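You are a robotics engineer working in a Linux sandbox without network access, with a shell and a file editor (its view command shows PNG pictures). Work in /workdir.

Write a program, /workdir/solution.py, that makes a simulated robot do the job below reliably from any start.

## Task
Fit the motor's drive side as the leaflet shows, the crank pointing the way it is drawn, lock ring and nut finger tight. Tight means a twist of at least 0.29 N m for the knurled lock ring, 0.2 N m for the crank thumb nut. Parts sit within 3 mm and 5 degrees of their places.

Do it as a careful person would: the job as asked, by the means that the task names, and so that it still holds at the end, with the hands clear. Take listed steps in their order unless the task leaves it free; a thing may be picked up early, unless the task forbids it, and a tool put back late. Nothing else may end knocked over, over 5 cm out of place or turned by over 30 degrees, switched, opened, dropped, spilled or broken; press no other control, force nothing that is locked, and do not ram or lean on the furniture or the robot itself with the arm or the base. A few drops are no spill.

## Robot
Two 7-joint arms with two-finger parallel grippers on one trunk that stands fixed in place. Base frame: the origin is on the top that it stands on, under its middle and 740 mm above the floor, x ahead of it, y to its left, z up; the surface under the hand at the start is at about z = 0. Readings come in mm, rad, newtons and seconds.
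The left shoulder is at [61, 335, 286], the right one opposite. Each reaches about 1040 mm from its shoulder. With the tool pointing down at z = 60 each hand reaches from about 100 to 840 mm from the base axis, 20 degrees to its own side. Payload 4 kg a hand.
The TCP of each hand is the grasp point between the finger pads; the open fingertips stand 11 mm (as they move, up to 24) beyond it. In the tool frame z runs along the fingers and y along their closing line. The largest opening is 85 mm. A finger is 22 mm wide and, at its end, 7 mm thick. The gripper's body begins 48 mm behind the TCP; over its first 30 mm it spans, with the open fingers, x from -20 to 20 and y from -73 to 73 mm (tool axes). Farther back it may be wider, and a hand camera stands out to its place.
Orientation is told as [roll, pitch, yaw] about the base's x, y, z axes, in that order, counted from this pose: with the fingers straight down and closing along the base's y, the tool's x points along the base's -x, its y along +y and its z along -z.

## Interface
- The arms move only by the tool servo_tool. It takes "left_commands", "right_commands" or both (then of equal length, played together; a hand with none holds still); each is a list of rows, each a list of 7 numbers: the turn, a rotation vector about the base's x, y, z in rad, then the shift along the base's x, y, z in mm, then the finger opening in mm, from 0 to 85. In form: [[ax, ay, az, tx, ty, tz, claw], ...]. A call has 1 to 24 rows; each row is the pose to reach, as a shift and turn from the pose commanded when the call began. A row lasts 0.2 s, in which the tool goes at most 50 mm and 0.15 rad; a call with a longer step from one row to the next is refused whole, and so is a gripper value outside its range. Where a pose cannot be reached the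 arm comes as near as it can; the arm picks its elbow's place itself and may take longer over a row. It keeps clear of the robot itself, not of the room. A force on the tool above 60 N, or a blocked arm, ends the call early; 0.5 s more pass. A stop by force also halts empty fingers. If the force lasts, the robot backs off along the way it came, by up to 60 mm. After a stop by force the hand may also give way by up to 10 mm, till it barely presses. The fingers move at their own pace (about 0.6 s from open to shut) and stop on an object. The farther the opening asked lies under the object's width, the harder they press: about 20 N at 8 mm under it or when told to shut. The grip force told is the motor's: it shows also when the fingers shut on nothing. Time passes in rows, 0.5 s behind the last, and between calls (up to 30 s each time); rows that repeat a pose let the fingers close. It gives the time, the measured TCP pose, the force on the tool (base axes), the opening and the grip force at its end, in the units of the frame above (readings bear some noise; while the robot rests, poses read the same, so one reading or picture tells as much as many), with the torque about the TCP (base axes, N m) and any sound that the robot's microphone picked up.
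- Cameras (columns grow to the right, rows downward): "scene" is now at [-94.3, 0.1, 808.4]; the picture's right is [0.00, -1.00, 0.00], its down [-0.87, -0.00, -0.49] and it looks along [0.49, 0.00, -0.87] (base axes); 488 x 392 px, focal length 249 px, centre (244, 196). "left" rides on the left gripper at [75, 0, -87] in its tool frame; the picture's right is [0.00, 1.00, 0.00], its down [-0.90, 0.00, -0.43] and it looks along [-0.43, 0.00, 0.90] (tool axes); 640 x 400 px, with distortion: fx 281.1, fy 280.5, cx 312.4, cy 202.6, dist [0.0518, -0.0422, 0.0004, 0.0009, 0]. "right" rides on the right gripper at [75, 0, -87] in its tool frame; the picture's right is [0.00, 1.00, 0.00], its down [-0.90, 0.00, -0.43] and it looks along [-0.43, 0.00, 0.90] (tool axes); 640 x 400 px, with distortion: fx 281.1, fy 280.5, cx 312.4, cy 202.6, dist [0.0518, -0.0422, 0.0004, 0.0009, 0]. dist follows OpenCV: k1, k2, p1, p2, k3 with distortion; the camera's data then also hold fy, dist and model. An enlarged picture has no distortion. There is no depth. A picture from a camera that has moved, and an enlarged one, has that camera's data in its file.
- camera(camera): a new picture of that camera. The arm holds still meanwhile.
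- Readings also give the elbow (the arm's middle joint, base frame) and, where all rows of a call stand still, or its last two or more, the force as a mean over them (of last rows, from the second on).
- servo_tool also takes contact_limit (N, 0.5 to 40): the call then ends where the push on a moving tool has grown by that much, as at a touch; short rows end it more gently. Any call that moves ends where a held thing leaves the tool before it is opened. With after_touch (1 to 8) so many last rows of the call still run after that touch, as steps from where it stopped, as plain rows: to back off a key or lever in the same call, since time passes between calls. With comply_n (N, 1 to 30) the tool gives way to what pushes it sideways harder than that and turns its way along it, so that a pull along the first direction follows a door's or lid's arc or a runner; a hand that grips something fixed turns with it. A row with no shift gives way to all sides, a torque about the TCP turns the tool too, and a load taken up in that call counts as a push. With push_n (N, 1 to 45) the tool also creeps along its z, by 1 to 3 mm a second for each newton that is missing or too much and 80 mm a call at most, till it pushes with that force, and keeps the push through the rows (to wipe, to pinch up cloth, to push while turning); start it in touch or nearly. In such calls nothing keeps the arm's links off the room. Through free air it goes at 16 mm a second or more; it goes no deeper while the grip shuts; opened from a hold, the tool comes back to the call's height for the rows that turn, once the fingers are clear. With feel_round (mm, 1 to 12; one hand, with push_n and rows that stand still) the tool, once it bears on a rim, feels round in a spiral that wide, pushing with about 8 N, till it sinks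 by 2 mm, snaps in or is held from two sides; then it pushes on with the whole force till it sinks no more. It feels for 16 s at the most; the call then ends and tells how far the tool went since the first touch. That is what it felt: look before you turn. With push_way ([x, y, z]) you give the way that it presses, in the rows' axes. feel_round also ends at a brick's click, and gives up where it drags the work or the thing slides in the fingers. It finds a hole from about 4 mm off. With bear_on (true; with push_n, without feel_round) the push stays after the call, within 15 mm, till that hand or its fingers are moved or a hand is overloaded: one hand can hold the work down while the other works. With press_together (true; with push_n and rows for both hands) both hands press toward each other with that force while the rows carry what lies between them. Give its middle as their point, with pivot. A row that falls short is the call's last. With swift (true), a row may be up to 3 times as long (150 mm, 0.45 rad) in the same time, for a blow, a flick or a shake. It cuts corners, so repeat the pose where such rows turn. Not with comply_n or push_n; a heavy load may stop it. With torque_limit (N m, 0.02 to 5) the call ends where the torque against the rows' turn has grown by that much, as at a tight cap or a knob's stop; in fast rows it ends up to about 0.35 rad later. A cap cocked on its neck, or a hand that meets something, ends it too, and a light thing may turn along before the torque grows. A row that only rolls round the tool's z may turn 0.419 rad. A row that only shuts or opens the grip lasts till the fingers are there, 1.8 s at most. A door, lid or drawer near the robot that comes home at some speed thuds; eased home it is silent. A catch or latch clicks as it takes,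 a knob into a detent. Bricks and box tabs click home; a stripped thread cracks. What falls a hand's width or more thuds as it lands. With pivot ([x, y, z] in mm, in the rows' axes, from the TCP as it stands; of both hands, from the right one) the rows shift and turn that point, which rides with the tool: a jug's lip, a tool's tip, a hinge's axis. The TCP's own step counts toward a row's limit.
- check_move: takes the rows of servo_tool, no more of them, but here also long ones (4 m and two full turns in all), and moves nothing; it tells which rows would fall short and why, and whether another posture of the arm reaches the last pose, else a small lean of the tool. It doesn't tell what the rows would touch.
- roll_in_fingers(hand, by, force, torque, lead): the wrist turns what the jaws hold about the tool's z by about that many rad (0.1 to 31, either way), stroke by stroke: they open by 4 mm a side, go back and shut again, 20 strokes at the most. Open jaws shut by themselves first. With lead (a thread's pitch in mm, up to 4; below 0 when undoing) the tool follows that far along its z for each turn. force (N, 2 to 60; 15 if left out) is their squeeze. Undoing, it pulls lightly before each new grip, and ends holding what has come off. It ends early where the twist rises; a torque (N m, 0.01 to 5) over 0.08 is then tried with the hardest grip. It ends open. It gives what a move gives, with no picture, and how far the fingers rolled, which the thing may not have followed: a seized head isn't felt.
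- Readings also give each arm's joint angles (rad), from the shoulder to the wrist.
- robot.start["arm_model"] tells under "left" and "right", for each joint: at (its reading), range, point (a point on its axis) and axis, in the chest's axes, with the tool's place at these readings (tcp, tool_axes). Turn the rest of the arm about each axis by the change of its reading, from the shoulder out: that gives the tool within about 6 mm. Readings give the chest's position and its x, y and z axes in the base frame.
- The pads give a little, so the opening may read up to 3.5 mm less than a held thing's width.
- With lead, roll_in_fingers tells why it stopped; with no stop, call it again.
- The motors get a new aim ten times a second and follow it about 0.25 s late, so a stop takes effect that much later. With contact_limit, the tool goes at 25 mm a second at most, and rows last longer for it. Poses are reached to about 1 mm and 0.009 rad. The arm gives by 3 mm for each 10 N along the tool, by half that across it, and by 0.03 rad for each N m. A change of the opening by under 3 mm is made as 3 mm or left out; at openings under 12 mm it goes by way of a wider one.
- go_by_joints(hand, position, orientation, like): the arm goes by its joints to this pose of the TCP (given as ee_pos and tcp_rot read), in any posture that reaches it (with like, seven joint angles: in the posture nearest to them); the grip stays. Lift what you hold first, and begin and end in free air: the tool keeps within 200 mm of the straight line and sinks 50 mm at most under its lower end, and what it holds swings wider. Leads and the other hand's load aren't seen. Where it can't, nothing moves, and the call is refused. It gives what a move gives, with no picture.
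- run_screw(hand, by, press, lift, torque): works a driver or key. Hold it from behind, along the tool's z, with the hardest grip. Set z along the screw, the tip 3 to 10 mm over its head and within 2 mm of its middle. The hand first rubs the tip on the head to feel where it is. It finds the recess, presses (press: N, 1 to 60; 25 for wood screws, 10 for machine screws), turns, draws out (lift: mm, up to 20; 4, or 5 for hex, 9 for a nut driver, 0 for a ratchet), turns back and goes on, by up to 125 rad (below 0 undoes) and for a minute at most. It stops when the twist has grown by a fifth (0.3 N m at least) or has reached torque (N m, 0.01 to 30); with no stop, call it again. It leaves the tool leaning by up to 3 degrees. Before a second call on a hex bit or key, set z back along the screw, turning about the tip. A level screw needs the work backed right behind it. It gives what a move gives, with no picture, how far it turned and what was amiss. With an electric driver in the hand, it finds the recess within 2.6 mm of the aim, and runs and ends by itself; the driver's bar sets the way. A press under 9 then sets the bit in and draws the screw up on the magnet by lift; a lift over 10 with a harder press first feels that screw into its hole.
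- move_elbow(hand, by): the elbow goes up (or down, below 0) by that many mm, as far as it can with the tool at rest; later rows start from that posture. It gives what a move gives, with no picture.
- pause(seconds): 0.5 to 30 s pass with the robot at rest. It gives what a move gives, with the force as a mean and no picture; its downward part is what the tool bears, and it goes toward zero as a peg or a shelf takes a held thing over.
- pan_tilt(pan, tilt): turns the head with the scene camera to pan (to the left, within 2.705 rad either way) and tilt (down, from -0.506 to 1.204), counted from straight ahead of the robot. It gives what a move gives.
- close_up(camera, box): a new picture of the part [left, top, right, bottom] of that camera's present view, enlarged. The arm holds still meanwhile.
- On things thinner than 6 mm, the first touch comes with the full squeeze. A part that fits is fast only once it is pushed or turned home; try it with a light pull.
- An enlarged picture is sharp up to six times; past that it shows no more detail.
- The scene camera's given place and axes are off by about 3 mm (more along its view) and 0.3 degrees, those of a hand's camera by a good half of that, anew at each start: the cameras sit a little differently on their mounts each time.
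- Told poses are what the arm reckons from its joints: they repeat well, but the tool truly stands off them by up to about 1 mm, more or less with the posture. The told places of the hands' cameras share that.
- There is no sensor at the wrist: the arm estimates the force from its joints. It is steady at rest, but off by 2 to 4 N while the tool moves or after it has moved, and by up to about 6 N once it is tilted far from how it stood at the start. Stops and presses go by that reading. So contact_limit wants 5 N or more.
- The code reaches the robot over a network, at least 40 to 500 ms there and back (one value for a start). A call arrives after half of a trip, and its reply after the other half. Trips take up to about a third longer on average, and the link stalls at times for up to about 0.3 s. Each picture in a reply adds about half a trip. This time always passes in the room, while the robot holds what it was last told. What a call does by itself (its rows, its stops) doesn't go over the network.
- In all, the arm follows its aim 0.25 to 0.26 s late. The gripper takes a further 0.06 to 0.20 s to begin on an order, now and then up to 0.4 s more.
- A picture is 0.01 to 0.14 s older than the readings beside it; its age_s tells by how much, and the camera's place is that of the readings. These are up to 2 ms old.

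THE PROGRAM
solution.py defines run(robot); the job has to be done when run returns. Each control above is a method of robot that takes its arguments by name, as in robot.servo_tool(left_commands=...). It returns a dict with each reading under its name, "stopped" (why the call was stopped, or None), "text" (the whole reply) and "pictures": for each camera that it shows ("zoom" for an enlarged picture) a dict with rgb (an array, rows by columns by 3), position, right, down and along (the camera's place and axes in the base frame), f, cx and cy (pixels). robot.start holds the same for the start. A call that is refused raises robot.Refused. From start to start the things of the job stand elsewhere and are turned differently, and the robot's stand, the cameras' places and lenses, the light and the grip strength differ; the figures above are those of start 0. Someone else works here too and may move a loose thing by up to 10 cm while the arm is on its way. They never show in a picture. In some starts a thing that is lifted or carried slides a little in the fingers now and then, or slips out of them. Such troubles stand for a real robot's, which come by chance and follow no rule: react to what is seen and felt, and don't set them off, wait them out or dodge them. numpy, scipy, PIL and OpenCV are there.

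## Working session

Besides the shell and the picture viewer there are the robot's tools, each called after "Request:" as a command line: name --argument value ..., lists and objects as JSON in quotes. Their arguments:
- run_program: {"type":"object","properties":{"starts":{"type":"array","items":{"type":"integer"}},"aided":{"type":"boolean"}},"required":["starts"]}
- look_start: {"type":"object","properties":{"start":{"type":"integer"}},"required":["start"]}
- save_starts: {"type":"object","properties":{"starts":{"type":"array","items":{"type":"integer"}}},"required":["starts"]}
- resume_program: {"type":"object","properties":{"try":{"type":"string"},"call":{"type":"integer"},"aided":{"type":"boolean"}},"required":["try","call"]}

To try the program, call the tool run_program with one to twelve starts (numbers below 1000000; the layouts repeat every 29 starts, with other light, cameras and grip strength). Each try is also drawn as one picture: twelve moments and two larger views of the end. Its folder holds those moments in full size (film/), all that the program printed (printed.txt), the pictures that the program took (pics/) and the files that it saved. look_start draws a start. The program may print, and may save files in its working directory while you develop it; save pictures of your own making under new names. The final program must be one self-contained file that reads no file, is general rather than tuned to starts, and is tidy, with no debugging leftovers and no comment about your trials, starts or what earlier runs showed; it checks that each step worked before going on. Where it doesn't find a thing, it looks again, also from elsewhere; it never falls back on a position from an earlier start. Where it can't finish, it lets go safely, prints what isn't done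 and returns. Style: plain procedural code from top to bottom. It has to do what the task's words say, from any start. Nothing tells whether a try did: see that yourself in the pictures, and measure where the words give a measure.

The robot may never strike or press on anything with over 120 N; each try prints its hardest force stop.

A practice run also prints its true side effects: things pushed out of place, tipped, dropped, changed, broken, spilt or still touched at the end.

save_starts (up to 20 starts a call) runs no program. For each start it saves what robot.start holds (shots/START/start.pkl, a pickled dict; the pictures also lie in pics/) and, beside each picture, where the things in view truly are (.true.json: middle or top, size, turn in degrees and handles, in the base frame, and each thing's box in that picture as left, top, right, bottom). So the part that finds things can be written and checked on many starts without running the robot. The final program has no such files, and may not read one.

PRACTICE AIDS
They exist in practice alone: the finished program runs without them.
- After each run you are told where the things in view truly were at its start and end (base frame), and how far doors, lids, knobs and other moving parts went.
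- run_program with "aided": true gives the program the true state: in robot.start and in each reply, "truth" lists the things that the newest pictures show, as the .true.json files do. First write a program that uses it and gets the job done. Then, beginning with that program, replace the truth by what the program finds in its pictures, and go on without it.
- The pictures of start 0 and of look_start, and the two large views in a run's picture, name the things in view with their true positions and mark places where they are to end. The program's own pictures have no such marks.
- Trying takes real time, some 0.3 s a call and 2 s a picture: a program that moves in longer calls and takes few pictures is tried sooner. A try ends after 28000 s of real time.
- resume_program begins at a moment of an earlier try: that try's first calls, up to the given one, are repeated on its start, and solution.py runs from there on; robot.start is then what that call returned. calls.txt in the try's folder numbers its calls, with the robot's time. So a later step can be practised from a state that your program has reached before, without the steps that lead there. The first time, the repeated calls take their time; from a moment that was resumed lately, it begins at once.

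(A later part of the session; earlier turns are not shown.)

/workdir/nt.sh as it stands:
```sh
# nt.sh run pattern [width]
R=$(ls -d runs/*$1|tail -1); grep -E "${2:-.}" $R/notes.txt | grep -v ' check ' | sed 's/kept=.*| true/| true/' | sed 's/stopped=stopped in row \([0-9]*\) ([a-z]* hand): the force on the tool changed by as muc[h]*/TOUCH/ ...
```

```bash
cd /workdir; cat src/s6_job.py; cat src/debug.py
```

```text
# ---------------------------------------------------------------- taking and setting down

def feel_to(hand, pose, limit=7.0):
    """Go straight to a pose, but stop at a touch; tells how far short the tool stayed."""
    poses = line(tool(hand), pose, max(10.0, gap(tool(hand), pose) / 22)) + [pose]
    stopped = servo(hand, poses, contact_limit=limit)
    note("feel_to", short=gap(tool(hand), pose), stopped=(stopped or "")[:70], force=now[hand + "_ft_force"])
    return gap(tool(hand), pose)


def grips(hand, name):
    return now[hand + "_grasp_force"] > 2.2 and now[hand + "_opening"] > PARTS[name]["width"] - 5


def still_held(hand):
    name = now["held"][hand][0]
    if not grips(hand, name):
        raise Trouble("the %s slipped out" % name)


def squeezed_seal(hand):
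    """The seal gives in the grip; it springs round again once it is on the spindle."""
    return now["held"][hand][0] == "seal" and now[hand + "_opening"] < 48


def let_go(hand, opening, rise):
    set_claw(hand, opening)
    now["held"][hand] = None
    move(hand, shift(z=rise) @ tool(hand))


def hover(name, pose):
    """Bring a hand to where it can look at a part on its way to the best grip."""
    now["claw"] = {hand: PARTS[name]["opening"] for hand in HANDS}
    choices = [(cost, hand, grip @ shift(z=-LOOK_BACK)) for cost, hand, grip in grip_choices(name, pose)]
    hand, back = first_way(choices, lambda back: line(back, back @ shift(z=LOOK_BACK)))
    note("hover " + hand, back, best=min(c[0] for c in choices), lean=np.degrees(tilt_of(back)), elbow=elbow_aside(hand))
    return hand, back @ shift(z=LOOK_BACK)


def take(name):
    """Grip a part and lift it; tells with which hand."""
    hand, _ = hover(name, now["places"][name])
    seen = sight(hand, name, now["places"][name], 25)
    for _ in range(3):
        planned = seen
        hand, grip = hover(name, planned)
        follow(hand, line(tool(hand), grip @ shift(z=-45)) + [grip @ shift(z=-45)])
        seen = sight(hand, name, planned, 10)
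        if gap(seen, planned) < 4 and angle_gap(seen, planned) < 0.1:
            break
    grip = seen @ np.linalg.inv(planned) @ grip
    now["failed grips"].append((hand, grip))
    move(hand, grip @ shift(z=-25))
    if feel_to(hand, grip) > 3:
        raise Trouble("the fingers met something beside the %s" % name)
    hold = np.linalg.inv(tool(hand)) @ seen
    set_claw(hand, PARTS[name]["width"] - 11)
    note("shut", opening=now[hand + "_opening"], force=now[hand + "_grasp_force"])
    if not grips(hand, name) or now[hand + "_opening"] > PARTS[name]["width"] + 4:
        set_claw(hand, PARTS[name]["opening"])
        raise Trouble("the fingers did not get the %s" % name)
    now["held"][hand] = name, hold
    now["failed grips"].pop()
    del now["places"][name]
    move(hand, shift(z=50) @ tool(hand), 15)
    return hand


def check_hold(hand):
    """See how the part really sits in the fingers: they keep it centred, but it may slide or tip between them."""
    still_held(hand)
    if squeezed_seal(hand):
        return
    name, hold = now["held"][hand]
    pads, inside = tool(hand) @ shift(z=18), shift(z=-18) @ hold
    model = placed(inside, SHAPES[name])
    picture = look(hand, apply(tool(hand) @ hold, outline_of(name, 8)))
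    picture["screens"] = placed(now["spindle"], SHAPES["motor"])["solids"]
    kept = max((refine([picture], model, pose, [1, 1, 2.5, 0.01, 0.02, 0.02], prior=pads)
                for _, pose in slide(picture, model, [pads, shift(z=-4) @ pads], 3)), key=lambda fit: fit[1], default=(pads, 0))
    moved = match(picture, model, [shift(z=z) @ pads @ turn(y=pitch) for pitch in np.linspace(-0.3, 0.3, 13) for z in (0, -4, 4, 8)],
                  9, [3, 3, 3, 0.015, 0.04, 0.04])
    pose, share = moved if moved[1] > 1.1 * kept[1] else kept
    note("hold " + name, pose @ inside, share, name=name, kept=kept[1], moved=np.linalg.inv(pads) @ pose, pitch=np.degrees(tilt_of(np.linalg.inv(tool(hand)) @ pose @ inside)))
    if share < 0.3:
        raise Trouble("the %s is not to be seen in the fingers" % name)
    now["held"][hand] = name, np.linalg.inv(tool(hand)) @ pose @ inside


def fit_for_fitting(hand):
    name, hold = now["held"][hand]
    if name == "crank" and not (hold[0, 0] < 0 and 52 < hold[0, 3] < 92):
        return False
    return tilt_of(hold) < (0.05 if name in THREADS else 0.15 if name == "crank" else 0.1)


def set_down(hand):
    """Lay the held part flat on a free spot from which it can be taken squarely."""
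    name, hold = now["held"][hand]
    blocks, outline = blocks_but(name), swept_hand(PARTS[name]["opening"])
    choices = []
    for x in np.arange(130, 520, 30):
        for y in np.arange(-480, 500, 30):
            for yaw in np.arange(8) * np.pi / 4:
                place = shift(x, y) @ turn(z=yaw)
                foot = apply(place, outline_of(name, 16))[::2]
                if np.ptp(ground(foot)) > 0 or distances(foot, blocks)[0].min() < 8:
                    continue
                pose = shift(z=ground(foot)[0]) @ place @ np.linalg.inv(hold)
                again = place @ grip_spots(name)[0][0] @ DOWN
                cost = strain(hand, pose) + min(strain(each, again) for each in HANDS) + gap(pose, tool(hand)) / 25
                if cost < np.inf:
                    choices.append((cost + crowding(apply(pose, outline), blocks), hand, shift(z=35) @ pose))
    _, above = first_way(choices, lambda above: line(above, shift(z=-35) @ above))
    note("set down", above, choices=len(choices))
    feel_to(hand, shift(z=-38) @ above, 6)
    pose = tool(hand) @ hold
    now["places"][name] = shift(*pose[:2, 3], ground(pose[:3, 3])) @ turn(z=0 if PARTS[name]["tilt"] else yaw_of(pose))
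    let_go(hand, PARTS[name]["opening"], 50)


# ---------------------------------------------------------------- fitting

def seat_of(hand, name):
    return now["spindle by"][hand] @ shift(z=PARTS[name]["seat"])


def present(hand):
    """Carry the held part to just over the stud; gives its pose there, turned to suit the spindle."""
    name, hold = now["held"][hand]
    turns = 1 if name == "crank" else 6 if name in SPOKED else 24
    over = now["spindle by"][hand] @ shift(z=STUD_TOP + 12)
    goals = [over @ turn(z=2 * np.pi * k / turns) for k in range(turns)]
    choices = [(strain(hand, goal @ np.linalg.inv(hold)), hand, goal @ np.linalg.inv(hold)) for goal in goals]
    _, pose = first_way(choices, lambda pose: line(pose, shift(z=-70) @ pose))
    return pose @ hold


def spring_seal(hand, goal):
    """Ease the squeeze and pass the seal down over the stud bit by bit, so that it springs round slowly."""
    aim = shift(z=-goal[2, 3]) @ goal @ np.linalg.inv(now["held"][hand][1])
    set_claw(hand, PARTS["seal"]["width"] - 2)
    for depth in np.arange(1, 24, 2):
        feel_to(hand, shift(z=STUD_TOP - depth) @ aim)
        still_held(hand)
        if now[hand + "_opening"] > 50:
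            return check_hold(hand)
    raise Trouble("the seal has not sprung round")


def lower(hand, goal):
    """Slide the held part down the spindle, as far as the stud lets the hand go, and feel about where it catches."""
    name, hold = now["held"][hand]
    part = PARTS[name]
    nudges = [shift()] + [shift(size * np.cos(way), size * np.sin(way)) @ turn(z=0 if part["tilt"] else 0.025 * np.cos(3 * way))
                          for size in (1.0, 2.0) for way in np.arange(6) * np.pi / 3]
    nudge, rise, push = shift(), 0, 7
    while nudges and push < 30:
        aim = shift(z=-goal[2, 3]) @ goal @ nudge @ np.linalg.inv(hold)
        end = max(part["seat"] - 1, LOWEST_OVER_STUD - aim[2, 3])
        move(hand, shift(z=(tool(hand) @ hold)[2, 3] + rise) @ aim)
        feel_to(hand, shift(z=end) @ aim, push)
        check_hold(hand)
        hold, rise = now["held"][hand][1], 3
        pose = tool(hand) @ hold
        note("lowered", pose, end=end)
        if pose[2, 3] > part["entry"] - 2 or tilt_of(pose) > 0.09:
            nudge = nudges.pop(0)
        elif name in THREADS or pose[2, 3] < end + 3.5:
            return
        else:
            push += 8
    if not nudges:
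        raise Trouble("the %s does not go onto the spindle" % name)


def roll(hand, name, by, twist):
    """Turn a threaded part in the fingers; tells how far they rolled and whether the wrist felt this twist."""
    reply = call("roll_in_fingers", hand=hand, by=float(by), force=20, torque=twist, lead=THREADS[name]["pitch"])
    note("roll", tool(hand), ask=twist, rolled=reply["fingers rolled"], stopped=reply["stopped"])
    now["held"][hand], now["claw"][hand] = None, PARTS[name]["opening"]
    return reply["fingers rolled"], "rose to the torque" in (reply["stopped"] or "")


def screw_down(hand, name):
    """Run a threaded part down and tighten it well beyond what is asked, or else as far as the fingers can."""
    grip, hold = tool(hand), now["held"][hand][1]
    twist, per_mm = THREADS[name]["twist"], 2 * np.pi / THREADS[name]["pitch"]
    travel = max((grip @ hold)[2, 3] - PARTS[name]["seat"], 0) * per_mm
    total, stops = 0.0, 0
    for _ in range(14):
        rolled, felt = roll(hand, name, np.clip(travel - total + 4, 5, 31), twist + 0.2 * (total < travel + 14))
        total, stops = total + rolled, (stops + 1) * felt
        if stops == 2:
            return
        place = shift(*now["spindle by"][hand][:2, 3], grip[2, 3] - min(total, travel) / per_mm)
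        feel_to(hand, place @ turn(z=yaw_of(tool(hand) @ DOWN)) @ DOWN)
    raise Trouble("the %s does not get tight" % name)


def look_on_spindle(name):
    """Bring an open hand over the spindle; gives the hand and its picture of where a part would be."""
    now["claw"] = dict.fromkeys(HANDS, 85.0)
    views = [(hand, now["spindle by"][hand] @ shift(z=OVER_SPINDLE + 10) @ spot @ DOWN)
             for hand in HANDS for spot, cost in grip_spots(name) if cost == 0]
    hand, _ = first_way([(strain(hand, pose) + gap(pose, tool(hand)) / 10, hand, pose) for hand, pose in views])
    set_claw(hand, 85)
    spindle = now["spindle by"][hand]
    picture = look(hand, np.vstack([apply(spindle @ shift(z=z), outline_of(name, 6)) for z in (PARTS[name]["seat"], STUD_TOP - 10)]))
    picture["screens"] = placed(spindle, SHAPES["motor"])["solids"]
    return hand, picture


def hanging_poses(name):
    """How a part may hang on the spindle, in the spindle's frame."""
    part = PARTS[name]
    turns = postures(name)
    if name == "crank":
        turns = [turn(z=yaw) @ turn(y=droop) for yaw in np.radians(np.arange(-9, 10, 3)) for droop in (0, 0.07, 0.15, 0.25, 0.35, 0.5, 0.62)]
    elif part["tilt"]:
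        turns = [np.eye(4)] + [turn(z=way) @ shift(0.6 * part["radius"] * tilt ** 2) @ turn(y=tilt) @ turn(z=-way)
                               for tilt in (0.15, 0.3, 0.45, 0.6, 0.75) for way in np.linspace(0, 2 * np.pi, int(40 * tilt), False)]
    return [shift(z=z + part["height"] / 2) @ each @ shift(z=-part["height"] / 2)
            for z in np.arange(part["seat"], STUD_TOP + 3, 6) for each in turns if z > part["entry"] - 16 or tilt_of(each) < 0.2]


def pose_on_spindle(hand, name, picture):
    """The pose of a part on the spindle, or None if it is not there."""
    spin = 0.001 if PARTS[name]["tilt"] else 0.03
    pose, share = refine([picture], SHAPES[name], seat_of(hand, name), [0.5, 0.5, 2, 0.01, 0.06 if name == "crank" else 0.01, spin])
    poses = [now["spindle by"][hand] @ each for each in hanging_poses(name)]
    fits = [(pose, 1.25 * share)] + [refine([picture], SHAPES[name], each, [2, 2, 3, 0.08, 0.08, spin])
                                     for _, each in slide(picture, SHAPES[name], poses, 4)[:16]]
    fits = [fit for fit in fits if fit[0][2, 3] > PARTS[name]["seat"] - 5 and right_colour(picture, name, fit[0])]
    note("on spindle " + name, *max(fits, key=lambda fit: fit[1], default=(None, 0.0)), name=name, home=share)
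    pose, share = max(fits, key=lambda fit: fit[1], default=(None, 0.0))
    return pose if share > 0.45 else None


def is_home(hand, name, pose):
    """The first three parts need only lie well down the hexagon: the guard presses them home."""
    seat = seat_of(hand, name)
    if name in ("seal", "spacer", "chainring"):
        return pose[2, 3] - seat[2, 3] < 12
    turned = 0 if PARTS[name]["tilt"] else abs(wrap(yaw_of(pose) - yaw_of(seat), 2 * np.pi if name == "crank" else np.pi / 3))
    return pose[2, 3] - seat[2, 3] < 3 and tilt_of(pose) < (0.11 if name == "crank" else 0.07) and turned < 0.08


def take_again(hand, name, pose):
    """Grip a part that hangs on the spindle at the ends of the line about which it is tipped, and set it level.

    Gives its pose then, turned to suit the spindle.
    """
    part, spindle = PARTS[name], now["spindle by"][hand]
    width = 2 * part["radius"] if name == "seal" else part["width"]
    middle, choices = shift(*apply(pose, middle_of(name))), []
    for spot in [spot for spot, cost in grip_spots(name) if cost == 0]:
        for upright in (0, 0.5, 1) if part["tilt"] else (0,):
            grip = (middle @ turn(*-upright * swing_to(pose[:3, 2])) @ np.linalg.inv(middle)
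                    @ pose @ spot @ shift(z=part["tips"] + tip_reach(width)) @ DOWN)
            grip[2, 3] = max(grip[2, 3], LOWEST_OVER_STUD)
            choices.append((strain(hand, grip) + 500 * abs(pose[2, :3] @ spot[:3, 1]) + 10 * upright, hand, shift(z=80) @ grip))
    now["claw"][hand] = width + 16
    _, above = first_way(choices, lambda above: line(above, shift(z=-80) @ above))
    if feel_to(hand, shift(z=-80) @ above) > 4:
        raise Trouble("the fingers met something beside the %s" % name)
    now["held"][hand] = name, np.linalg.inv(tool(hand)) @ pose
    set_claw(hand, width - 11)
    note("again", tool(hand), opening=now[hand + "_opening"], force=now[hand + "_grasp_force"])
    if abs(now[hand + "_opening"] - width) > 5:
        now["held"][hand] = None
        raise Trouble("the fingers did not get the %s" % name)
    check_hold(hand)
    hold = now["held"][hand][1]
    pose = tool(hand) @ hold
    period = 2 * np.pi if name == "crank" else np.pi / 3 if name in SPOKED else 0.01
    screwed_on = name in THREADS and tilt_of(pose) < 0.1
    goal = (shift(*spindle[:2, 3], pose[2, 3] if screwed_on else max(pose[2, 3], part["entry"] + 3))
            @ turn(z=yaw_of(pose) - wrap(yaw_of(pose) - yaw_of(spindle), period)))
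    if not screwed_on:
        servo(hand, [step @ np.linalg.inv(hold) for step in line(pose, goal, 2.0) + [goal]][-24:], contact_limit=15)
        check_hold(hand)
    return goal


def put_on(hand, goal):
    """Lower the held part to its seat, screw it down if it has a thread, and let go."""
    name = now["held"][hand][0]
    if squeezed_seal(hand):
        spring_seal(hand, goal)
    lower(hand, goal)
    width = now[hand + "_opening"]
    if name in THREADS:
        screw_down(hand, name)
    let_go(hand, width + 14, OVER_SPINDLE + 10 - tool(hand)[2, 3])


def fetch(name):
    """Get a loose part square into a hand, by way of a free spot if it lies awkwardly."""
    for _ in range(3):
        if name not in now["places"]:
            survey([name])
        if name not in now["places"]:
            raise Trouble("the %s is not to be seen" % name)
        hand = take(name)
        check_hold(hand)
        if fit_for_fitting(hand):
            return hand
        set_down(hand)
    raise Trouble("the %s does not sit square in the fingers" % name)


def get_clear(hand):
    """After trouble: lift the hand, and lay down what it still holds."""
    if now["held"][hand] and not grips(hand, now["held"][hand][0]):
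        now["held"][hand] = None
    if not now["held"][hand] and now[hand + "_grasp_force"] > 2.2:
        set_claw(hand, min(now[hand + "_opening"] + 14, 85))
    over_motor = np.linalg.norm(tool(hand)[:2, 3] - now["spindle"][:2, 3]) < 120
    above = shift(z=max(0.0, (OVER_SPINDLE + 10 if over_motor else 110) - tool(hand)[2, 3])) @ tool(hand)
    if gap(above, tool(hand)) > 1 and feel_to(hand, above, 20) > 10:
        let_go(hand, min(now[hand + "_opening"] + 14, 85), above[2, 3] - tool(hand)[2, 3])
    if now["held"][hand]:
        set_down(hand)


def fit(name):
    """Put a part in its seat. After any trouble, look where it has got to and go on from there."""
    tight = name not in THREADS
    for _ in range(9):
        try:
            for hand in HANDS:
                get_clear(hand)
            pose = None
            if name not in now["places"]:
                hand, picture = look_on_spindle(name)
                pose = pose_on_spindle(hand, name, picture)
            if pose is None:
                hand = fetch(name)
                goal = present(hand)
                check_hold(hand)
            elif tight and is_home(hand, name, pose):
                return
            else:
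                goal = take_again(hand, name, pose)
            put_on(hand, goal)
            tight = True
        except Trouble as trouble:
            note("TROUBLE %s" % trouble)
            print("Trying again, as", trouble)
    raise Trouble("the %s is not in its seat" % name)


def crank_turn():
    """How far the crank under the nut is turned from the way it should point; gives the hand that looked, too."""
    hand, picture = look_on_spindle("crank")
    picture["screens"] += placed(seat_of(hand, "nut"), SHAPES["nut"])["solids"]
    fits = [refine([picture], SHAPES["crank"], seat_of(hand, "crank") @ turn(z=yaw), [0.3, 0.3, 1, 0.005, 0.005, 0.02])
            for yaw in np.radians(np.arange(-5, 5.1, 0.7))]
    pose, share = max(fits, key=lambda fit: fit[1])
    note("crank turn", pose, share, name="crank")
    if share < 0.3:
        raise Trouble("the crank is not to be seen under the nut")
    return hand, wrap(yaw_of(pose) - yaw_of(seat_of(hand, "crank")))


def reach_down(hand, grips, opening):
    """Bring the open fingers down to one of these poses on the motor."""
    now["claw"][hand] = opening
    _, above = first_way([(strain(hand, grip), hand, shift(z=45) @ grip) for grip in grips])
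    if feel_to(hand, shift(z=-45) @ above) > 4:
        raise Trouble("the fingers met something on the motor")


def centre_crank():
    """The nut drags the crank to the end of its play: push it back to the middle, and try the nut's twist again."""
    for count in range(4):
        hand, turned = crank_turn()
        if abs(turned) < (0.024 if count else 0.014):
            return
        if count == 3:
            raise Trouble("the crank stays %.1f degrees off" % np.degrees(turned))
        middle = seat_of(hand, "crank") @ turn(z=-np.sign(turned) * 0.008 * (count + 1))
        reach_down(hand, [middle @ shift(110, 0, 3 + tip_reach(24)) @ turn(z=yaw) @ DOWN for yaw in (0, np.pi)], 50.0)
        set_claw(hand, 12)
        let_go(hand, 50, 55)
        nut = PARTS["nut"]
        reach_down(hand, [seat_of(hand, "nut") @ spot @ shift(z=nut["tips"] + tip_reach(nut["width"])) @ DOWN
                          for spot, _ in grip_spots("nut")], nut["opening"])
        now["held"][hand] = held = "nut", np.linalg.inv(tool(hand)) @ seat_of(hand, "nut")
        if not roll(hand, "nut", 3, THREADS["nut"]["twist"])[1]:
            now["held"][hand] = held
            screw_down(hand, "nut")
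        note("nut", seat_of(hand, "nut"), name="nut")
        let_go(hand, nut["opening"], 45)


def insist(step, *arguments):
    """Do a step, and after trouble get the hands clear and do it again."""
    for _ in range(2):
        try:
            return step(*arguments)
        except Trouble as trouble:
            note("TROUBLE %s" % trouble)
            print("Trying again, as", trouble)
            for hand in HANDS:
                get_clear(hand)
    return step(*arguments)


def withdraw(hand):
    """Take a hand out of the way. What it cannot carry to a free spot, it sets down where it is."""
    try:
        get_clear(hand)
    except Trouble:
        if now["held"][hand]:
            feel_to(hand, shift(z=-tool(hand)[2, 3]) @ tool(hand))
            let_go(hand, min(now[hand + "_opening"] + 14, 85), 100)
    park(hand)


def run(robot):
    now.update(robot.start, robot=robot, lenses=dict(robot.start["pictures"]), fitted=[], places={})
    now.update({"claw": dict.fromkeys(HANDS, 85.0), "held": dict.fromkeys(HANDS), "failed grips": [],
                "start tools": {hand: tool(hand) for hand in HANDS}, "spindle by": {},
                "camera error": {camera: np.zeros(3) for camera in now["lenses"]}})
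    try:
        find_motor()
        for hand in HANDS:
            raise_elbow(hand)
        for hand in HANDS:
            insist(calibrate, hand)
        insist(survey, PARTS)
        for name in PARTS:
            fit(name)
            now["fitted"].append(name)
        insist(centre_crank)
        print("The drive side is fitted and tight.")
    except Trouble as trouble:
        note("GAVE UP %s" % trouble)
        left = [name for name in PARTS if name not in now["fitted"]]
        print("Stopped, as %s. Not done: %s." % (trouble, ", ".join(left) or "the last check of crank and nut"))
    for hand in HANDS if "spindle" in now else ():
        try:
            withdraw(hand)
        except Trouble as trouble:
            print("The %s hand is not out of the way, as %s." % (hand, trouble))


import pickle as _pickle, time as _time, traceback as _tb
_TRUE = {'seal':'dust seal','spacer':'chainring spacer','chainring':'dished chainring','guard':'chain guard','lock ring':'knurled lock ring','bush':'spindle bush','crank':'short crank','nut':'crank thumb nut'}
_out = open('notes.txt', 'w'); _log = []; _t0 = _time.time()
def _f(v):
    if isinstance(v, np.ndarray) and v.shape == (4, 4):
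        return "[%.1f %.1f %.1f] tilt(%.1f %.1f) yaw %.1f" % (*v[:3, 3], *np.degrees(swing_to(v[:3, 2] * np.sign(v[2, 2]))[:2]), np.degrees(yaw_of(v if v[2, 2] > 0 else v @ DOWN)))
    if isinstance(v, np.ndarray) or isinstance(v, list) and v and not isinstance(v[0], str): return str(np.round(v, 2).tolist())
    return "%.2f" % v if isinstance(v, (float, np.floating)) else str(v)
def note(*values, **named):
    try: _note(*values, **named)
    except Exception as e: print('note failed', e, file=_out)
def _note(*values, **named):
    text, values = (values[0], values[1:]) if values else (None, ())
    if text is None:
        _log.append(dict(pic={k: v for k, v in named['pic'].items()}, cam=named['cam'], t=now['t'], tool=tool(named['cam']) if named['cam'] in HANDS else None,
                         truth=now.get('truth'), notes=[], fitted=list(now['fitted']), held=dict(now['held']), spindle=now.get('spindle'), opening=now.get(named['cam'] + '_opening')))
        return
    name = named.pop('name', None); extra = ''
    if _log: _log[-1]['notes'].append((text, values, named, name))
    for o in now.get('truth') or []:
        if name and o['name'] == _TRUE[name] and values[0] is not None:
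            extra = ' | true %s t%s y%s err %s' % (o['centre'], o['tilt'], o['yaw'], np.round(apply(values[0], [74 if name == 'crank' else 0, 0, PARTS[name]['height'] / 2]) - o['centre'], 1))
    print("%.0f #%d" % (now['t'], len(_log) - 1), text, *map(_f, values), *("%s=%s" % (k, _f(v)) for k, v in named.items()), extra, flush=True, file=_out)
_run = run
def run(robot):
    try: _run(robot)
    except Exception: _tb.print_exc(file=_out); print('CRASH', _tb.format_exc()[-150:])
    print('END fitted', len(now.get('fitted', [])), 't %.0f' % now['t'], 'real %.0f' % (_time.time() - _t0), 'cpu %.0f' % _time.process_time())
    _out.close()
    for e in _log: e['pic']['rgb'] = cv2.imencode('.png', e['pic']['rgb'])[1]
    _pickle.dump(_log, open('log.pkl', 'wb'))
```

```bash
cd /workdir; ls runs | tail -14; sh nt.sh 043_start3 "." 220 | head -40; echo; sh nt.sh 043_start13 "TROUBLE|hover|sight|survey bush|GAVE|hold seal|shut" 220 | head -60
```

```text
041_start9
042_start16
043_start11
043_start13
043_start14
043_start15
043_start17
043_start18
043_start19
043_start2
043_start3
043_start6
043_start8
043_start9
0 #1 motor [407.9 167.8 0.8] tilt(-0.0 -0.0) yaw -89.7 0.47 
9 #1 elbow raised elbow=[23.2, -356.0, 704.1] aside=-20.20 
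14 #2 calibrate left [404.4 160.9 -1.1] tilt(-0.1 0.0) yaw -89.5 0.63 
21 #3 calibrate left [404.6 168.4 -0.7] tilt(-0.0 -0.0) yaw -90.1 0.63 
21 #3 spindle left [404.5 164.6 0.0] tilt(-0.0 0.0) yaw -89.8 error=[3.42, -1.49, -0.92] 
34 #4 calibrate right [404.1 166.7 -0.5] tilt(-0.0 0.1) yaw -89.8 0.63 
41 #5 calibrate right [404.3 163.2 -0.2] tilt(0.0 -0.0) yaw -89.5 0.56 
41 #5 spindle right [404.2 165.0 0.0] tilt(-0.0 0.0) yaw -89.7 error=[-1.06, -1.38, -0.36] 
47 #5 TROUBLE the right arm was stopped: stopped in row 3 (right hand): the arm was blocked (upper arm on something outside); the commanded pose is now the measured one 
48 #5 elbow raised elbow=[57.2, -371.0, 705.1] aside=-39.53 
49 #5 TROUBLE the right arm was stopped: stopped in row 2 (right hand): the arm was blocked (upper arm on something outside); the commanded pose is now the measured one 
50 #5 elbow raised elbow=[57.2, -371.0, 705.1] aside=-39.33 
51 #5 GAVE UP the right arm was stopped: stopped in row 2 (right hand): the arm was blocked (upper arm on something outside); the commanded pose is now the measured one 
52 #5 elbow raised elbow=[57.2, -371.0, 705.1] aside=-39.27 

40 #7 survey bush [240.8 -341.3 4.1] tilt(-14.1 -28.3) yaw -4.1 0.66  | true [237.0, -338.0, 12.0] t37 y-88.0 err [ 1.7 -2.2 -4.1]
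56 #7 hover left [270.1 376.0 145.6] tilt(-17.0 17.0) yaw -135.0 best=83.14 lean=24.00 elbow=-36.17 
56 #8 sight seal [229.6 338.8 6.2] tilt(-3.5 -12.4) yaw 0.0 0.75  | true [229.0, 338.0, 10.0] t13 y92.0 err [-0.3  1.1  0.6]
60 #8 hover left [276.6 326.7 144.0] tilt(5.8 22.4) yaw 164.9 best=88.20 lean=23.16 elbow=-5.42 
61 #9 sight seal [229.7 339.1 6.3] tilt(-3.3 -12.0) yaw -0.0 0.70  | true [229.0, 338.0, 10.0] t13 y92.0 err [-0.2  1.3  0.7]
65 #9 shut opening=24.80 force=27.60 
69 #9 TROUBLE the left arm was stopped: stopped in row 4 (left hand): the held thing left the tool; the commanded pose is now the measured one 
85 #12 survey bush [240.4 -341.7 4.7] tilt(-21.6 -24.2) yaw 0.5 0.68  | true [237.0, -338.0, 12.0] t37 y-88.0 err [ 1.6 -2.1 -3.5]
103 #12 hover left [284.5 348.2 152.7] tilt(0.0 12.0) yaw 180.0 best=81.33 lean=12.00 elbow=-2.62 
103 #13 sight seal [252.5 348.3 7.0] tilt(-12.8 -8.1) yaw -0.0 0.84  | true [252.0, 348.0, 11.0] t15 y105.0 err [-0.2  1.3  0.4]
105 #13 hover left [285.6 365.4 149.4] tilt(-6.1 15.1) yaw 162.8 best=84.52 lean=16.25 elbow=-2.19 
106 #14 sight seal [252.0 348.3 7.4] tilt(-12.8 -8.0) yaw -0.0 0.80  | true [252.0, 348.0, 11.0] t15 y105.0 err [-0.6  1.3  0.7]
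110 #14 shut opening=24.50 force=28.00 
124 #14 hover left [339.6 420.0 144.5] tilt(0.0 -0.0) yaw -75.0 best=2.51 lean=0.00 elbow=-70.74 
124 #15 sight seal [341.9 419.9 0.8] tilt(-0.2 0.1) yaw 0.0 0.78  | true [343.0, 419.0, 5.0] t0 y-114.0 err [-1.1  0.9  0.3]
126 #15 hover left [342.0 419.6 144.5] tilt(-0.0 -0.0) yaw -75.0 best=1.54 lean=0.00 elbow=-70.65 
127 #16 sight seal [342.0 419.3 0.3] tilt(-0.0 0.0) yaw 0.0 0.78  | true [343.0, 419.0, 5.0] t0 y-114.0 err [-1.   0.3 -0.2]
131 #16 shut opening=24.50 force=26.30 
144 #16 TROUBLE the seal slipped out 
159 #18 hold seal [408.9 -32.3 181.4] tilt(25.6 40.4) yaw -91.4 0.70 | true [411.0, -36.0, 184.0] t46 y-150.0 err [0.8 2.  0.4]
162 #19 hold seal [404.9 -33.8 181.5] tilt(-0.4 -1.6) yaw -92.0 0.71 | true [405.0, -36.0, 186.0] t2 y-159.0 err [-0.2  2.2  0. ]
165 #20 hold seal [405.4 -33.3 159.7] tilt(2.3 4.8) yaw -91.2 0.69 | true [406.0, -36.0, 165.0] t9 y-159.0 err [-0.2  2.6 -0.8]
167 #21 hold seal [405.1 -32.9 155.2] tilt(1.8 1.7) yaw -91.4 0.71 | true [406.0, -35.0, 160.0] t3 y-159.0 err [-0.8  2.  -0.3]
179 #22 hover left [253.9 -140.3 150.3] tilt(0.0 -0.0) yaw 90.0 best=6.46 lean=0.00 elbow=-48.79 
179 #23 sight spacer [251.8 -138.1 9.0] tilt(0.7 0.3) yaw -0.0 0.60  | true [251.0, -140.0, 14.0] t0 y-113.0 err [ 0.9  1.8 -0.5]
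181 #23 hover left [251.8 -138.1 150.3] tilt(0.0 0.0) yaw 90.0 best=4.73 lean=0.00 elbow=-47.47 
182 #24 sight spacer [251.9 -137.8 8.8] tilt(-0.1 0.2) yaw -0.0 0.66  | true [251.0, -140.0, 14.0] t0 y-113.0 err [ 0.9  2.2 -0.7]
186 #24 shut opening=51.50 force=26.30 
207 #28 hover left [435.3 303.1 163.3] tilt(0.0 -0.0) yaw 90.3 best=4.48 lean=0.00 elbow=-55.33 
207 #29 sight chainring [430.3 304.7 9.7] tilt(-0.3 -0.0) yaw 30.4 0.64  | true [431.0, 303.0, 21.0] t0 y90.0 err [-0.7  1.8  0.2]
208 #29 hover left [430.2 305.0 163.3] tilt(-0.0 -0.0) yaw 90.3 best=2.97 lean=0.00 elbow=-52.97 
210 #30 sight chainring [430.5 305.0 9.5] tilt(-0.2 0.3) yaw 30.4 0.62  | true [431.0, 303.0, 21.0] t0 y90.0 err [-0.4  2.1 -0. ]
214 #30 shut opening=56.20 force=27.50 
215 #30 TROUBLE the left arm was stopped: stopped in row 4 (left hand): the held thing left the tool; the commanded pose is now the measured one 
229 #33 survey bush [240.9 -341.5 3.8] tilt(-13.8 -28.8) yaw -4.0 0.66  | true [237.0, -338.0, 12.0] t37 y-88.0 err [ 1.8 -2.4 -4.4]
241 #33 hover left [435.9 303.5 163.3] tilt(0.0 -0.0) yaw 90.4 best=4.67 lean=0.00 elbow=-54.69 
241 #34 sight chainring [431.2 305.1 9.8] tilt(-0.3 -0.1) yaw 30.5 0.64  | true [432.0, 304.0, 21.0] t0 y91.0 err [-0.9  1.2  0.3]
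242 #34 hover left [431.1 305.4 163.3] tilt(-0.0 -0.0) yaw 90.5 best=3.24 lean=0.00 elbow=-54.04 
244 #35 sight chainring [431.0 305.1 9.4] tilt(-0.0 0.0) yaw 30.5 0.62  | true [432.0, 304.0, 21.0] t0 y91.0 err [-1.   1.2 -0.1]
248 #35 shut opening=56.20 force=27.60 
274 #39 hover right [434.9 -258.5 163.3] tilt(0.0 -0.0) yaw 90.3 best=1.77 lean=0.00 elbow=-12.00 
274 #40 sight guard [432.6 -257.3 8.8] tilt(0.0 0.2) yaw 30.5 0.63  | true [432.0, -257.0, 20.0] t0 y-90.0 err [ 0.7 -0.3 -0.2]
275 #40 hover right [432.6 -257.4 163.3] tilt(-0.0 0.0) yaw 90.4 best=1.76 lean=0.00 elbow=-11.00 
276 #41 sight guard [432.5 -257.1 9.0] tilt(0.2 -0.2) yaw 30.4 0.62  | true [432.0, -257.0, 20.0] t0 y-90.0 err [ 0.5 -0.2  0. ]
280 #41 shut opening=56.20 force=26.90 
284 #42 TROUBLE the right arm was stopped: stopped in row 3 (right hand): the held thing left the tool; the commanded pose is now the measured one 
292 #45 survey bush [240.7 -341.4 4.0] tilt(-14.7 -28.1) yaw -4.3 0.67  | true [237.0, -338.0, 12.0] t37 y-88.0 err [ 1.6 -2.3 -4.1]
304 #45 hover right [436.5 -258.4 163.3] tilt(0.0 -0.0) yaw 90.4 best=1.77 lean=0.00 elbow=-5.54 
304 #46 sight guard [434.4 -257.3 8.9] tilt(-0.0 0.3) yaw 30.5 0.63  | true [434.0, -257.0, 20.0] t0 y-89.0 err [ 0.5 -0.3 -0.1]
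306 #46 hover right [434.4 -257.3 163.3] tilt(-0.0 0.0) yaw 90.5 best=1.77 lean=0.00 elbow=-6.56 
307 #47 sight guard [434.2 -256.8 9.1] tilt(0.2 -0.1) yaw 30.5 0.63  | true [434.0, -257.0, 20.0] t0 y-89.0 err [0.1 0.2 0.1]
311 #47 shut opening=56.20 force=28.10 
339 #51 hover left [235.7 -225.0 151.9] tilt(0.0 -0.0) yaw 90.0 best=63.45 lean=0.00 elbow=-35.19 
339 #52 sight lock ring [234.4 -221.6 7.9] tilt(-0.8 -17.2) yaw -0.0 0.66  | true [232.0, -223.0, 12.0] t17 y-91.0 err [0.8 1.5 1.1]
349 #52 hover right [271.7 -219.8 147.5] tilt(-0.7 18.8) yaw 179.8 best=87.88 lean=18.79 elbow=-29.34 
351 #53 sight lock ring [234.7 -222.8 7.2] tilt(-0.1 -17.5) yaw 0.0 0.75  | true [232.0, -223.0, 12.0] t17 y-91.0 err [1.1 0.3 0.5]
354 #53 shut opening=46.40 force=28.00 
370 #54 hover right [339.8 -209.6 151.9] tilt(0.0 -0.0) yaw 105.0 best=3.07 lean=0.00 elbow=38.30 
370 #55 sight lock ring [339.2 -210.9 10.0] tilt(0.7 0.3) yaw 0.0 0.58  | true [339.0, -210.0, 15.0] t0 y178.0 err [ 0.3 -1.   0.5]
371 #55 hover right [339.2 -210.6 151.9] tilt(0.0 0.0) yaw 105.0 best=1.72 lean=0.00 elbow=39.12 
```

```bash
cd /workdir; for s in 6 17; do echo == $s; sh nt.sh 043_start$s "." 190 | grep -v -E "survey (chainring|guard|lock|nut|bush|crank|spacer)|calibrate|elbow raised" | head -64; done
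```

```text
== 6
0 #1 motor [405.5 -37.7 0.7] tilt(-0.0 0.0) yaw -90.7 0.47 
18 #3 spindle left [404.7 -34.8 0.0] tilt(-0.0 0.0) yaw -89.9 error=[1.58, 1.89, -1.41] 
37 #5 spindle right [404.8 -35.1 0.0] tilt(-0.0 0.0) yaw -89.7 error=[-0.93, 1.72, -0.7] 
44 #7 survey seal [246.2 341.3 7.1] tilt(-9.7 -10.7) yaw 0.1 0.71  | true [247.0, 340.0, 11.0] t15 y-48.0 err [-1.6  2.   0.5]
62 #7 hover left [284.2 380.8 145.6] tilt(-17.0 17.0) yaw -135.0 best=83.15 lean=24.00 elbow=-11.78 
62 #8 sight seal [247.1 339.1 6.7] tilt(-10.5 -11.1) yaw -0.0 0.73  | true [247.0, 340.0, 11.0] t15 y-48.0 err [-0.8 -0.1  0.1]
65 #8 hover left [297.7 382.5 136.6] tilt(-18.4 24.4) yaw -169.1 best=97.12 lean=30.52 elbow=4.33 
66 #9 sight seal [247.3 339.4 7.2] tilt(-10.3 -11.2) yaw 0.0 0.68  | true [247.0, 340.0, 11.0] t15 y-48.0 err [-0.6  0.2  0.6]
69 #9 feel_to short=0.46 stopped= force=[0.3, 1.9, -0.7] 
70 #9 shut opening=49.60 force=36.00 
72 #9 TROUBLE the fingers did not get the seal 
76 #9 feel_to short=0.62 stopped= force=[-2.5, 0.3, -1.4] 
78 #9 hover left [259.5 402.5 139.6] tilt(-26.8 6.6) yaw -138.2 best=98.14 lean=27.59 elbow=-10.60 
78 #10 sight seal [247.1 338.5 7.2] tilt(-9.8 -11.7) yaw 0.0 0.79  | true [247.0, 340.0, 11.0] t15 y-47.0 err [-0.8 -0.8  0.6]
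80 #10 hover left [258.3 400.5 140.2] tilt(-26.3 6.1) yaw -138.2 best=98.77 lean=27.03 elbow=-9.90 
81 #11 sight seal [247.3 338.8 7.2] tilt(-9.9 -11.9) yaw 0.0 0.76  | true [247.0, 340.0, 11.0] t15 y-47.0 err [-0.6 -0.5  0.5]
84 #11 feel_to short=0.90 stopped= force=[-0.1, 0.5, -0.1] 
86 #11 shut opening=51.70 force=35.80 
87 #11 TROUBLE the fingers did not get the seal 
91 #11 feel_to short=0.99 stopped= force=[0.3, 0.6, -0.8] 
94 #11 hover left [287.4 322.6 148.5] tilt(8.4 19.2) yaw 149.2 best=103.72 lean=20.93 elbow=24.04 
94 #12 sight seal [247.4 339.3 7.2] tilt(-10.5 -11.6) yaw 0.0 0.78  | true [247.0, 340.0, 11.0] t15 y-46.0 err [-0.5  0.1  0.5]
96 #12 hover left [288.1 324.5 148.6] tilt(7.8 19.4) yaw 149.0 best=102.13 lean=20.93 elbow=23.84 
97 #13 sight seal [247.1 339.4 6.8] tilt(-9.9 -11.2) yaw 0.0 0.69  | true [247.0, 340.0, 11.0] t15 y-46.0 err [-0.8  0.2  0.2]
100 #13 feel_to short=0.44 stopped= force=[-0.3, 0.5, -0.7] 
102 #13 shut opening=51.20 force=36.00 
103 #13 TROUBLE the fingers did not get the seal 
107 #13 feel_to short=1.05 stopped= force=[-1.6, 0.6, -2.4] 
112 #13 hover left [224.4 437.3 113.1] tilt(-46.1 -9.4) yaw -93.8 best=110.27 lean=47.08 elbow=-43.49 
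112 #14 sight seal [247.8 339.0 7.7] tilt(-9.8 -11.4) yaw 0.0 0.76  | true [247.0, 340.0, 11.0] t15 y-45.0 err [-0.1 -0.2  1. ]
116 #14 hover left [276.5 306.7 148.1] tilt(15.5 14.1) yaw -44.7 best=121.96 lean=21.00 elbow=-188.91 
117 #15 sight seal [247.0 339.7 6.4] tilt(0.0 0.0) yaw -0.0 0.67  | true [247.0, 340.0, 11.0] t15 y-45.0 err [ 0.  -0.3 -0.1]
123 #15 hover left [275.9 339.7 152.7] tilt(0.0 12.0) yaw -180.0 best=87.39 lean=12.00 elbow=-33.49 
124 #16 sight seal [246.9 338.1 5.3] tilt(-13.6 -13.7) yaw 0.0 0.48  | true [247.0, 340.0, 11.0] t15 y-45.0 err [-1.2 -0.9 -1.4]
128 #16 hover left [251.8 253.4 121.7] tilt(41.8 4.1) yaw 110.0 best=142.45 lean=42.01 elbow=-52.80 
130 #17 sight seal [247.5 339.3 6.9] tilt(-9.2 -11.2) yaw 0.0 0.68  | true [247.0, 340.0, 11.0] t15 y-45.0 err [-0.4  0.1  0.3]
132 #17 feel_to short=0.63 stopped= force=[-3.5, -0.9, -1.4] 
134 #17 shut opening=52.00 force=35.80 
135 #17 TROUBLE the fingers did not get the seal 
139 #17 feel_to short=0.77 stopped= force=[-4.7, 0.6, -3.4] 
146 #17 hover left [224.7 436.0 114.2] tilt(-45.5 -9.5) yaw -93.8 best=111.92 lean=46.43 elbow=-112.54 
146 #18 sight seal [247.5 339.1 7.5] tilt(-9.8 -11.5) yaw 0.0 0.76  | true [247.0, 340.0, 11.0] t15 y-45.0 err [-0.4 -0.1  0.9]
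148 #18 hover left [224.3 436.8 113.5] tilt(-46.0 -9.7) yaw -93.9 best=104.46 lean=47.05 elbow=-113.92 
150 #19 sight seal [247.8 339.5 7.6] tilt(-9.7 -11.5) yaw 0.0 0.73  | true [247.0, 340.0, 11.0] t15 y-45.0 err [-0.1  0.3  1. ]
153 #19 feel_to short=0.96 stopped= force=[-0.9, 0.8, -0.8] 
154 #19 shut opening=51.20 force=35.30 
155 #19 TROUBLE the fingers did not get the seal 
159 #19 feel_to short=0.71 stopped= force=[0.1, -0.8, -0.5] 
163 #19 hover left [276.2 306.7 148.1] tilt(15.7 14.0) yaw -44.6 best=123.17 lean=21.04 elbow=-278.52 
163 #20 sight seal [247.7 338.2 7.1] tilt(-10.2 -11.5) yaw -0.0 0.80  | true [247.0, 340.0, 11.0] t15 y-46.0 err [-0.1 -1.   0.4]
165 #20 hover left [276.2 306.6 148.3] tilt(15.2 14.0) yaw -44.7 best=123.61 lean=20.66 elbow=-275.78 
166 #21 sight seal [246.9 339.5 6.5] tilt(-0.0 -0.1) yaw -0.0 0.68  | true [247.0, 340.0, 11.0] t15 y-46.0 err [-0.1 -0.5  0. ]
172 #21 hover left [275.7 339.5 152.7] tilt(0.0 12.0) yaw -180.0 best=87.46 lean=12.00 elbow=-75.44 
173 #22 sight seal [247.1 338.8 7.0] tilt(-10.2 -11.7) yaw 0.0 0.78  | true [247.0, 340.0, 11.0] t15 y-46.0 err [-0.8 -0.4  0.3]
178 #22 hover left [275.1 307.2 148.5] tilt(15.2 13.8) yaw -44.7 best=130.12 lean=20.54 elbow=-290.93 
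180 #23 sight seal [246.8 339.4 6.9] tilt(-0.3 -0.2) yaw -0.0 0.68  | true [247.0, 340.0, 11.0] t15 y-46.0 err [-0.2 -0.6  0.4]
184 #23 feel_to short=1.09 stopped= force=[-1.6, 0.9, -1.3] 
185 #23 shut opening=50.80 force=35.60 
186 #23 TROUBLE the fingers did not get the seal 
190 #23 feel_to short=0.59 stopped= force=[-2.3, -0.8, -0.8] 
195 #23 hover left [275.7 339.4 152.7] tilt(-0.0 12.0) yaw 180.0 best=87.56 lean=12.00 elbow=-80.85 
195 #24 sight seal [245.6 338.8 6.5] tilt(-9.7 -11.4) yaw 0.0 0.75  | true [246.0, 340.0, 11.0] t15 y-41.0 err [-1.3 -0.5 -0.2]
198 #24 hover left [257.3 400.4 139.6] tilt(-26.2 6.3) yaw -138.2 best=140.50 lean=26.94 elbow=-133.52 
200 #25 sight seal [246.2 338.8 7.3] tilt(-9.4 -12.0) yaw -0.0 0.76  | true [246.0, 340.0, 11.0] t15 y-41.0 err [-0.7 -0.5  0.7]
== 17
0 #1 motor [353.0 -88.4 -0.2] tilt(-0.0 0.0) yaw -89.7 0.49 
20 #3 spindle left [355.2 -85.2 0.0] tilt(-0.0 0.0) yaw -89.8 error=[0.04, 0.44, -0.88] 
35 #5 spindle right [355.0 -85.1 0.0] tilt(-0.0 0.0) yaw -89.8 error=[-0.23, -0.75, 0.65] 
39 #7 survey seal [99.8 199.2 4.0] tilt(-1.3 1.0) yaw 0.0 0.75  | true [100.0, 202.0, 5.0] t0 y-89.0 err [-0.2 -2.7  3.5]
58 #7 hover left [114.0 146.3 136.6] tilt(23.2 6.2) yaw 105.0 best=95.66 lean=24.00 elbow=-1.79 
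58 #8 sight seal [100.7 202.8 0.2] tilt(-0.2 -0.3) yaw 0.0 0.82  | true [100.0, 202.0, 5.0] t0 y-89.0 err [ 0.7  0.8 -0.3]
60 #8 hover left [114.9 150.0 136.6] tilt(23.2 6.2) yaw 105.0 best=91.54 lean=24.00 elbow=-1.52 
61 #9 sight seal [100.8 202.8 0.4] tilt(-0.2 -0.4) yaw 0.0 0.76  | true [100.0, 202.0, 5.0] t0 y-89.0 err [ 0.8  0.8 -0.1]
64 #9 feel_to short=0.84 stopped= force=[0.0, 0.2, 0.0] 
66 #9 shut opening=24.60 force=35.60 
72 #9 set down [136.4 32.1 61.5] tilt(-6.3 23.5) yaw -165.0 choices=256 
74 #9 feel_to short=7.05 TOUCH force=[0.5, -0.9, 0.8] 
79 #9 hover left [128.7 30.7 144.5] tilt(0.0 -0.0) yaw 165.0 best=4.02 lean=0.00 elbow=-20.88 
79 #10 sight seal [127.1 31.1 0.1] tilt(-0.3 -0.4) yaw -0.0 0.87  | true [127.0, 30.0, 5.0] t0 y1.0 err [ 0.1  1.1 -0.4]
81 #10 hover left [127.0 31.1 144.5] tilt(-0.0 -0.0) yaw 165.0 best=3.17 lean=0.00 elbow=-20.64 
82 #11 sight seal [126.9 31.4 0.2] tilt(-0.2 -0.4) yaw -0.0 0.86  | true [127.0, 30.0, 5.0] t0 y1.0 err [-0.1  1.4 -0.3]
85 #11 feel_to short=1.08 stopped= force=[-0.4, -0.5, -0.7] 
86 #11 shut opening=24.60 force=35.70 
91 #11 TROUBLE the left arm was stopped: stopped in row 12 (left hand): the held thing left the tool; the commanded pose is now the measured one 
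92 #11 feel_to short=0.64 stopped= force=[-1.0, -0.6, -1.2] 
94 #12 on spindle seal None 0.00 home=0.23 
104 #14 survey seal [244.6 46.7 7.8] tilt(-0.4 -1.1) yaw -0.0 0.65  | true [237.0, 47.0, 29.0] t1 y78.0 err [  7.5  -0.2 -16.7]
104 #14 TROUBLE no way leads there 
104 #14 TROUBLE no way leads there 
104 #14 TROUBLE no way leads there 
104 #14 TROUBLE no way leads there 
104 #14 TROUBLE no way leads there 
104 #14 TROUBLE no way leads there 
104 #14 TROUBLE no way leads there 
104 #14 TROUBLE no way leads there 
104 #14 GAVE UP the seal is not in its seat 
```

```bash
cd /workdir; for s in 2 8 11 13 14 15 17 18 19 9 6; do echo == $s; grep -B1 -E "TROUBLE" runs/043_start$s/notes.txt | grep -v '^--' | grep -v ' check ' | sed 's/; the commanded.*//; s/kept=.*//' | cut -c1-120 | uniq | grep -v "no way leads" | head -14; done
```

```text
== 2
97 #11 feel_to short=1.08 stopped=stopped in row 2 (left hand): the held thing left the tool; the comman force=[0.1, -0.
97 #11 TROUBLE the seal slipped out 
140 #20 survey spacer [305.6 -152.3 3.5] tilt(-22.1 -25.0) yaw 0.4 0.45  | true [302.0, -152.0, 14.0] t0 y113.0 err [ 1.
140 #20 TROUBLE the spacer is not where it was 
522 #63 hold crank [404.3 -31.3 200.8] tilt(11.1 -0.1) yaw -88.2 0.29 
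522 #63 TROUBLE the crank is not to be seen in the fingers 
== 8
98 #11 feel_to short=0.96 stopped=stopped in row 2 (left hand): the held thing left the tool; the comman force=[-2.0, 0.
98 #11 TROUBLE the seal slipped out 
== 11
70 #9 shut opening=13.20 force=0.00 
72 #9 TROUBLE the fingers did not get the seal 
463 #46 hold bush [216.5 -349.4 57.7] tilt(0.4 -0.8) yaw 0.4 0.82 
468 #46 TROUBLE the right arm was stopped: stopped in row 14 (right hand): the held thing left the tool
== 13
65 #9 shut opening=24.80 force=27.60 
69 #9 TROUBLE the left arm was stopped: stopped in row 4 (left hand): the held thing left the tool
144 #16 feel_to short=0.51 stopped=stopped in row 2 (left hand): the held thing left the tool; the comman force=[0.0, -1
144 #16 TROUBLE the seal slipped out 
214 #30 shut opening=56.20 force=27.50 
215 #30 TROUBLE the left arm was stopped: stopped in row 4 (left hand): the held thing left the tool
282 #42 hold guard [433.3 -257.4 58.8] tilt(0.3 0.0) yaw 30.6 0.67 
284 #42 TROUBLE the right arm was stopped: stopped in row 3 (right hand): the held thing left the tool
616 #63 hold bush [225.8 -334.9 59.7] tilt(0.1 -32.7) yaw -0.0 0.76 
620 #63 feel_to short=0.45 stopped= force=[0.6, -1.0, -2.2] 
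== 14
== 15
188 #22 shut opening=56.00 force=27.00 
190 #22 TROUBLE the left arm was stopped: stopped in row 4 (left hand): the held thing left the tool
== 17
86 #11 shut opening=24.60 force=35.70 
91 #11 TROUBLE the left arm was stopped: stopped in row 12 (left hand): the held thing left the tool
104 #14 survey spacer [205.4 -96.6 1.2] tilt(-5.7 -13.0) yaw 0.5 0.54  | true [199.0, -94.0, 14.0] t0 y-38.0 err [ 5.4 -
== 18
102 #10 feel_to short=44.30 stopped=stopped in row 3 (right hand): the held thing left the tool; the comma force=[-1.3, 
102 #10 TROUBLE the seal slipped out 
600 #55 survey crank [210.8 -28.4 1.9] tilt(-0.6 -19.8) yaw 65.1 0.67  | true [235.0, 38.0, 17.0] t10 y66.0 err [2.3 0.9
600 #55 TROUBLE the crank is not where it was 
622 #57 shut opening=26.20 force=26.60 
624 #57 TROUBLE the left arm was stopped: stopped in row 4 (left hand): the held thing left the tool
664 #63 survey crank [206.0 -29.8 2.6] tilt(-0.5 -19.4) yaw 70.5 0.66  | true [225.0, 39.0, 16.0] t9 y71.0 err [1.4 1.1 
664 #63 TROUBLE the crank is not where it was 
733 #73 feel_to short=26.27 stopped=stopped in row 2 (left hand): the force on the tool changed by as much force=[-0.6, 
733 #73 TROUBLE the fingers met something beside the nut 
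746 #75 feel_to short=26.76 stopped=stopped in row 2 (left hand): the force on the tool changed by as much force=[-1.6, 
746 #75 TROUBLE the fingers met something beside the nut 
774 #77 feel_to short=25.46 stopped=stopped in row 2 (right hand): the force on the tool changed by as muc force=[-0.4, 
774 #77 TROUBLE the fingers met something beside the nut 
== 19
78 #9 shut opening=13.20 force=0.00 
80 #9 TROUBLE the fingers did not get the seal 
92 #12 survey spacer [166.5 -168.5 4.1] tilt(-5.0 -7.9) yaw -0.5 0.51  | true [167.0, -170.0, 5.0] t0 y140.0 err [-1.2  
92 #12 TROUBLE the seal is not where it was 
== 9
283 #41 survey crank [183.4 201.9 8.8] tilt(2.1 -1.2) yaw -94.2 0.54  | true [175.0, 127.0, 18.0] t0 y-94.0 err [ 2.8  0
283 #41 TROUBLE the lock ring is not where it was 
488 #53 on spindle bush [305.5 63.9 179.0] tilt(0.9 -0.1) yaw -90.0 0.91 home=0.73  | true [305.0, 65.0, 182.0] t0 y-74.
== 6
70 #9 shut opening=49.60 force=36.00 
72 #9 TROUBLE the fingers did not get the seal 
86 #11 shut opening=51.70 force=35.80 
87 #11 TROUBLE the fingers did not get the seal 
102 #13 shut opening=51.20 force=36.00 
103 #13 TROUBLE the fingers did not get the seal 
134 #17 shut opening=52.00 force=35.80 
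135 #17 TROUBLE the fingers did not get the seal 
154 #19 shut opening=51.20 force=35.30 
155 #19 TROUBLE the fingers did not get the seal 
185 #23 shut opening=50.80 force=35.60 
186 #23 TROUBLE the fingers did not get the seal 
204 #25 shut opening=45.20 force=36.30 
206 #25 TROUBLE the fingers did not get the seal 
```

```bash
cd /workdir; ls runs/043_start17; cat runs/043_start17/calls.txt | sed -n '1,200p' | cut -c1-170 | tail -42
```

```text
calls.txt
film
film.png
log.pkl
notes.txt
pics
printed.txt
solution.py
24 38.7 s close_up
25 38.9 s close_up
26 51.9 s check_move
27 56.5 s servo_tool
28 58.1 s servo_tool
29 58.2 s close_up
30 58.9 s check_move
31 59.9 s servo_tool
32 61.4 s servo_tool
33 61.5 s close_up
34 62.6 s servo_tool
35 64.4 s servo_tool
36 65.5 s servo_tool
37 66.9 s servo_tool
38 68.2 s check_move
39 71.8 s servo_tool
40 74.2 s servo_tool
41 75.4 s servo_tool
42 76.4 s servo_tool
43 76.8 s check_move
44 78.8 s servo_tool
45 79.0 s close_up
46 79.6 s check_move
47 80.6 s servo_tool
48 82.0 s servo_tool
49 82.2 s close_up
50 83.2 s servo_tool
51 85.1 s servo_tool
52 86.3 s servo_tool
53 87.7 s servo_tool
54 87.8 s check_move
55 90.7 s servo_tool
56 91.8 s servo_tool
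57 91.9 s check_move
58 93.3 s servo_tool
59 94.2 s servo_tool
60 94.3 s close_up
61 97.1 s check_move
62 100.9 s servo_tool
63 104.1 s go_by_joints
64 104.3 s close_up
65 104.5 s close_up
```

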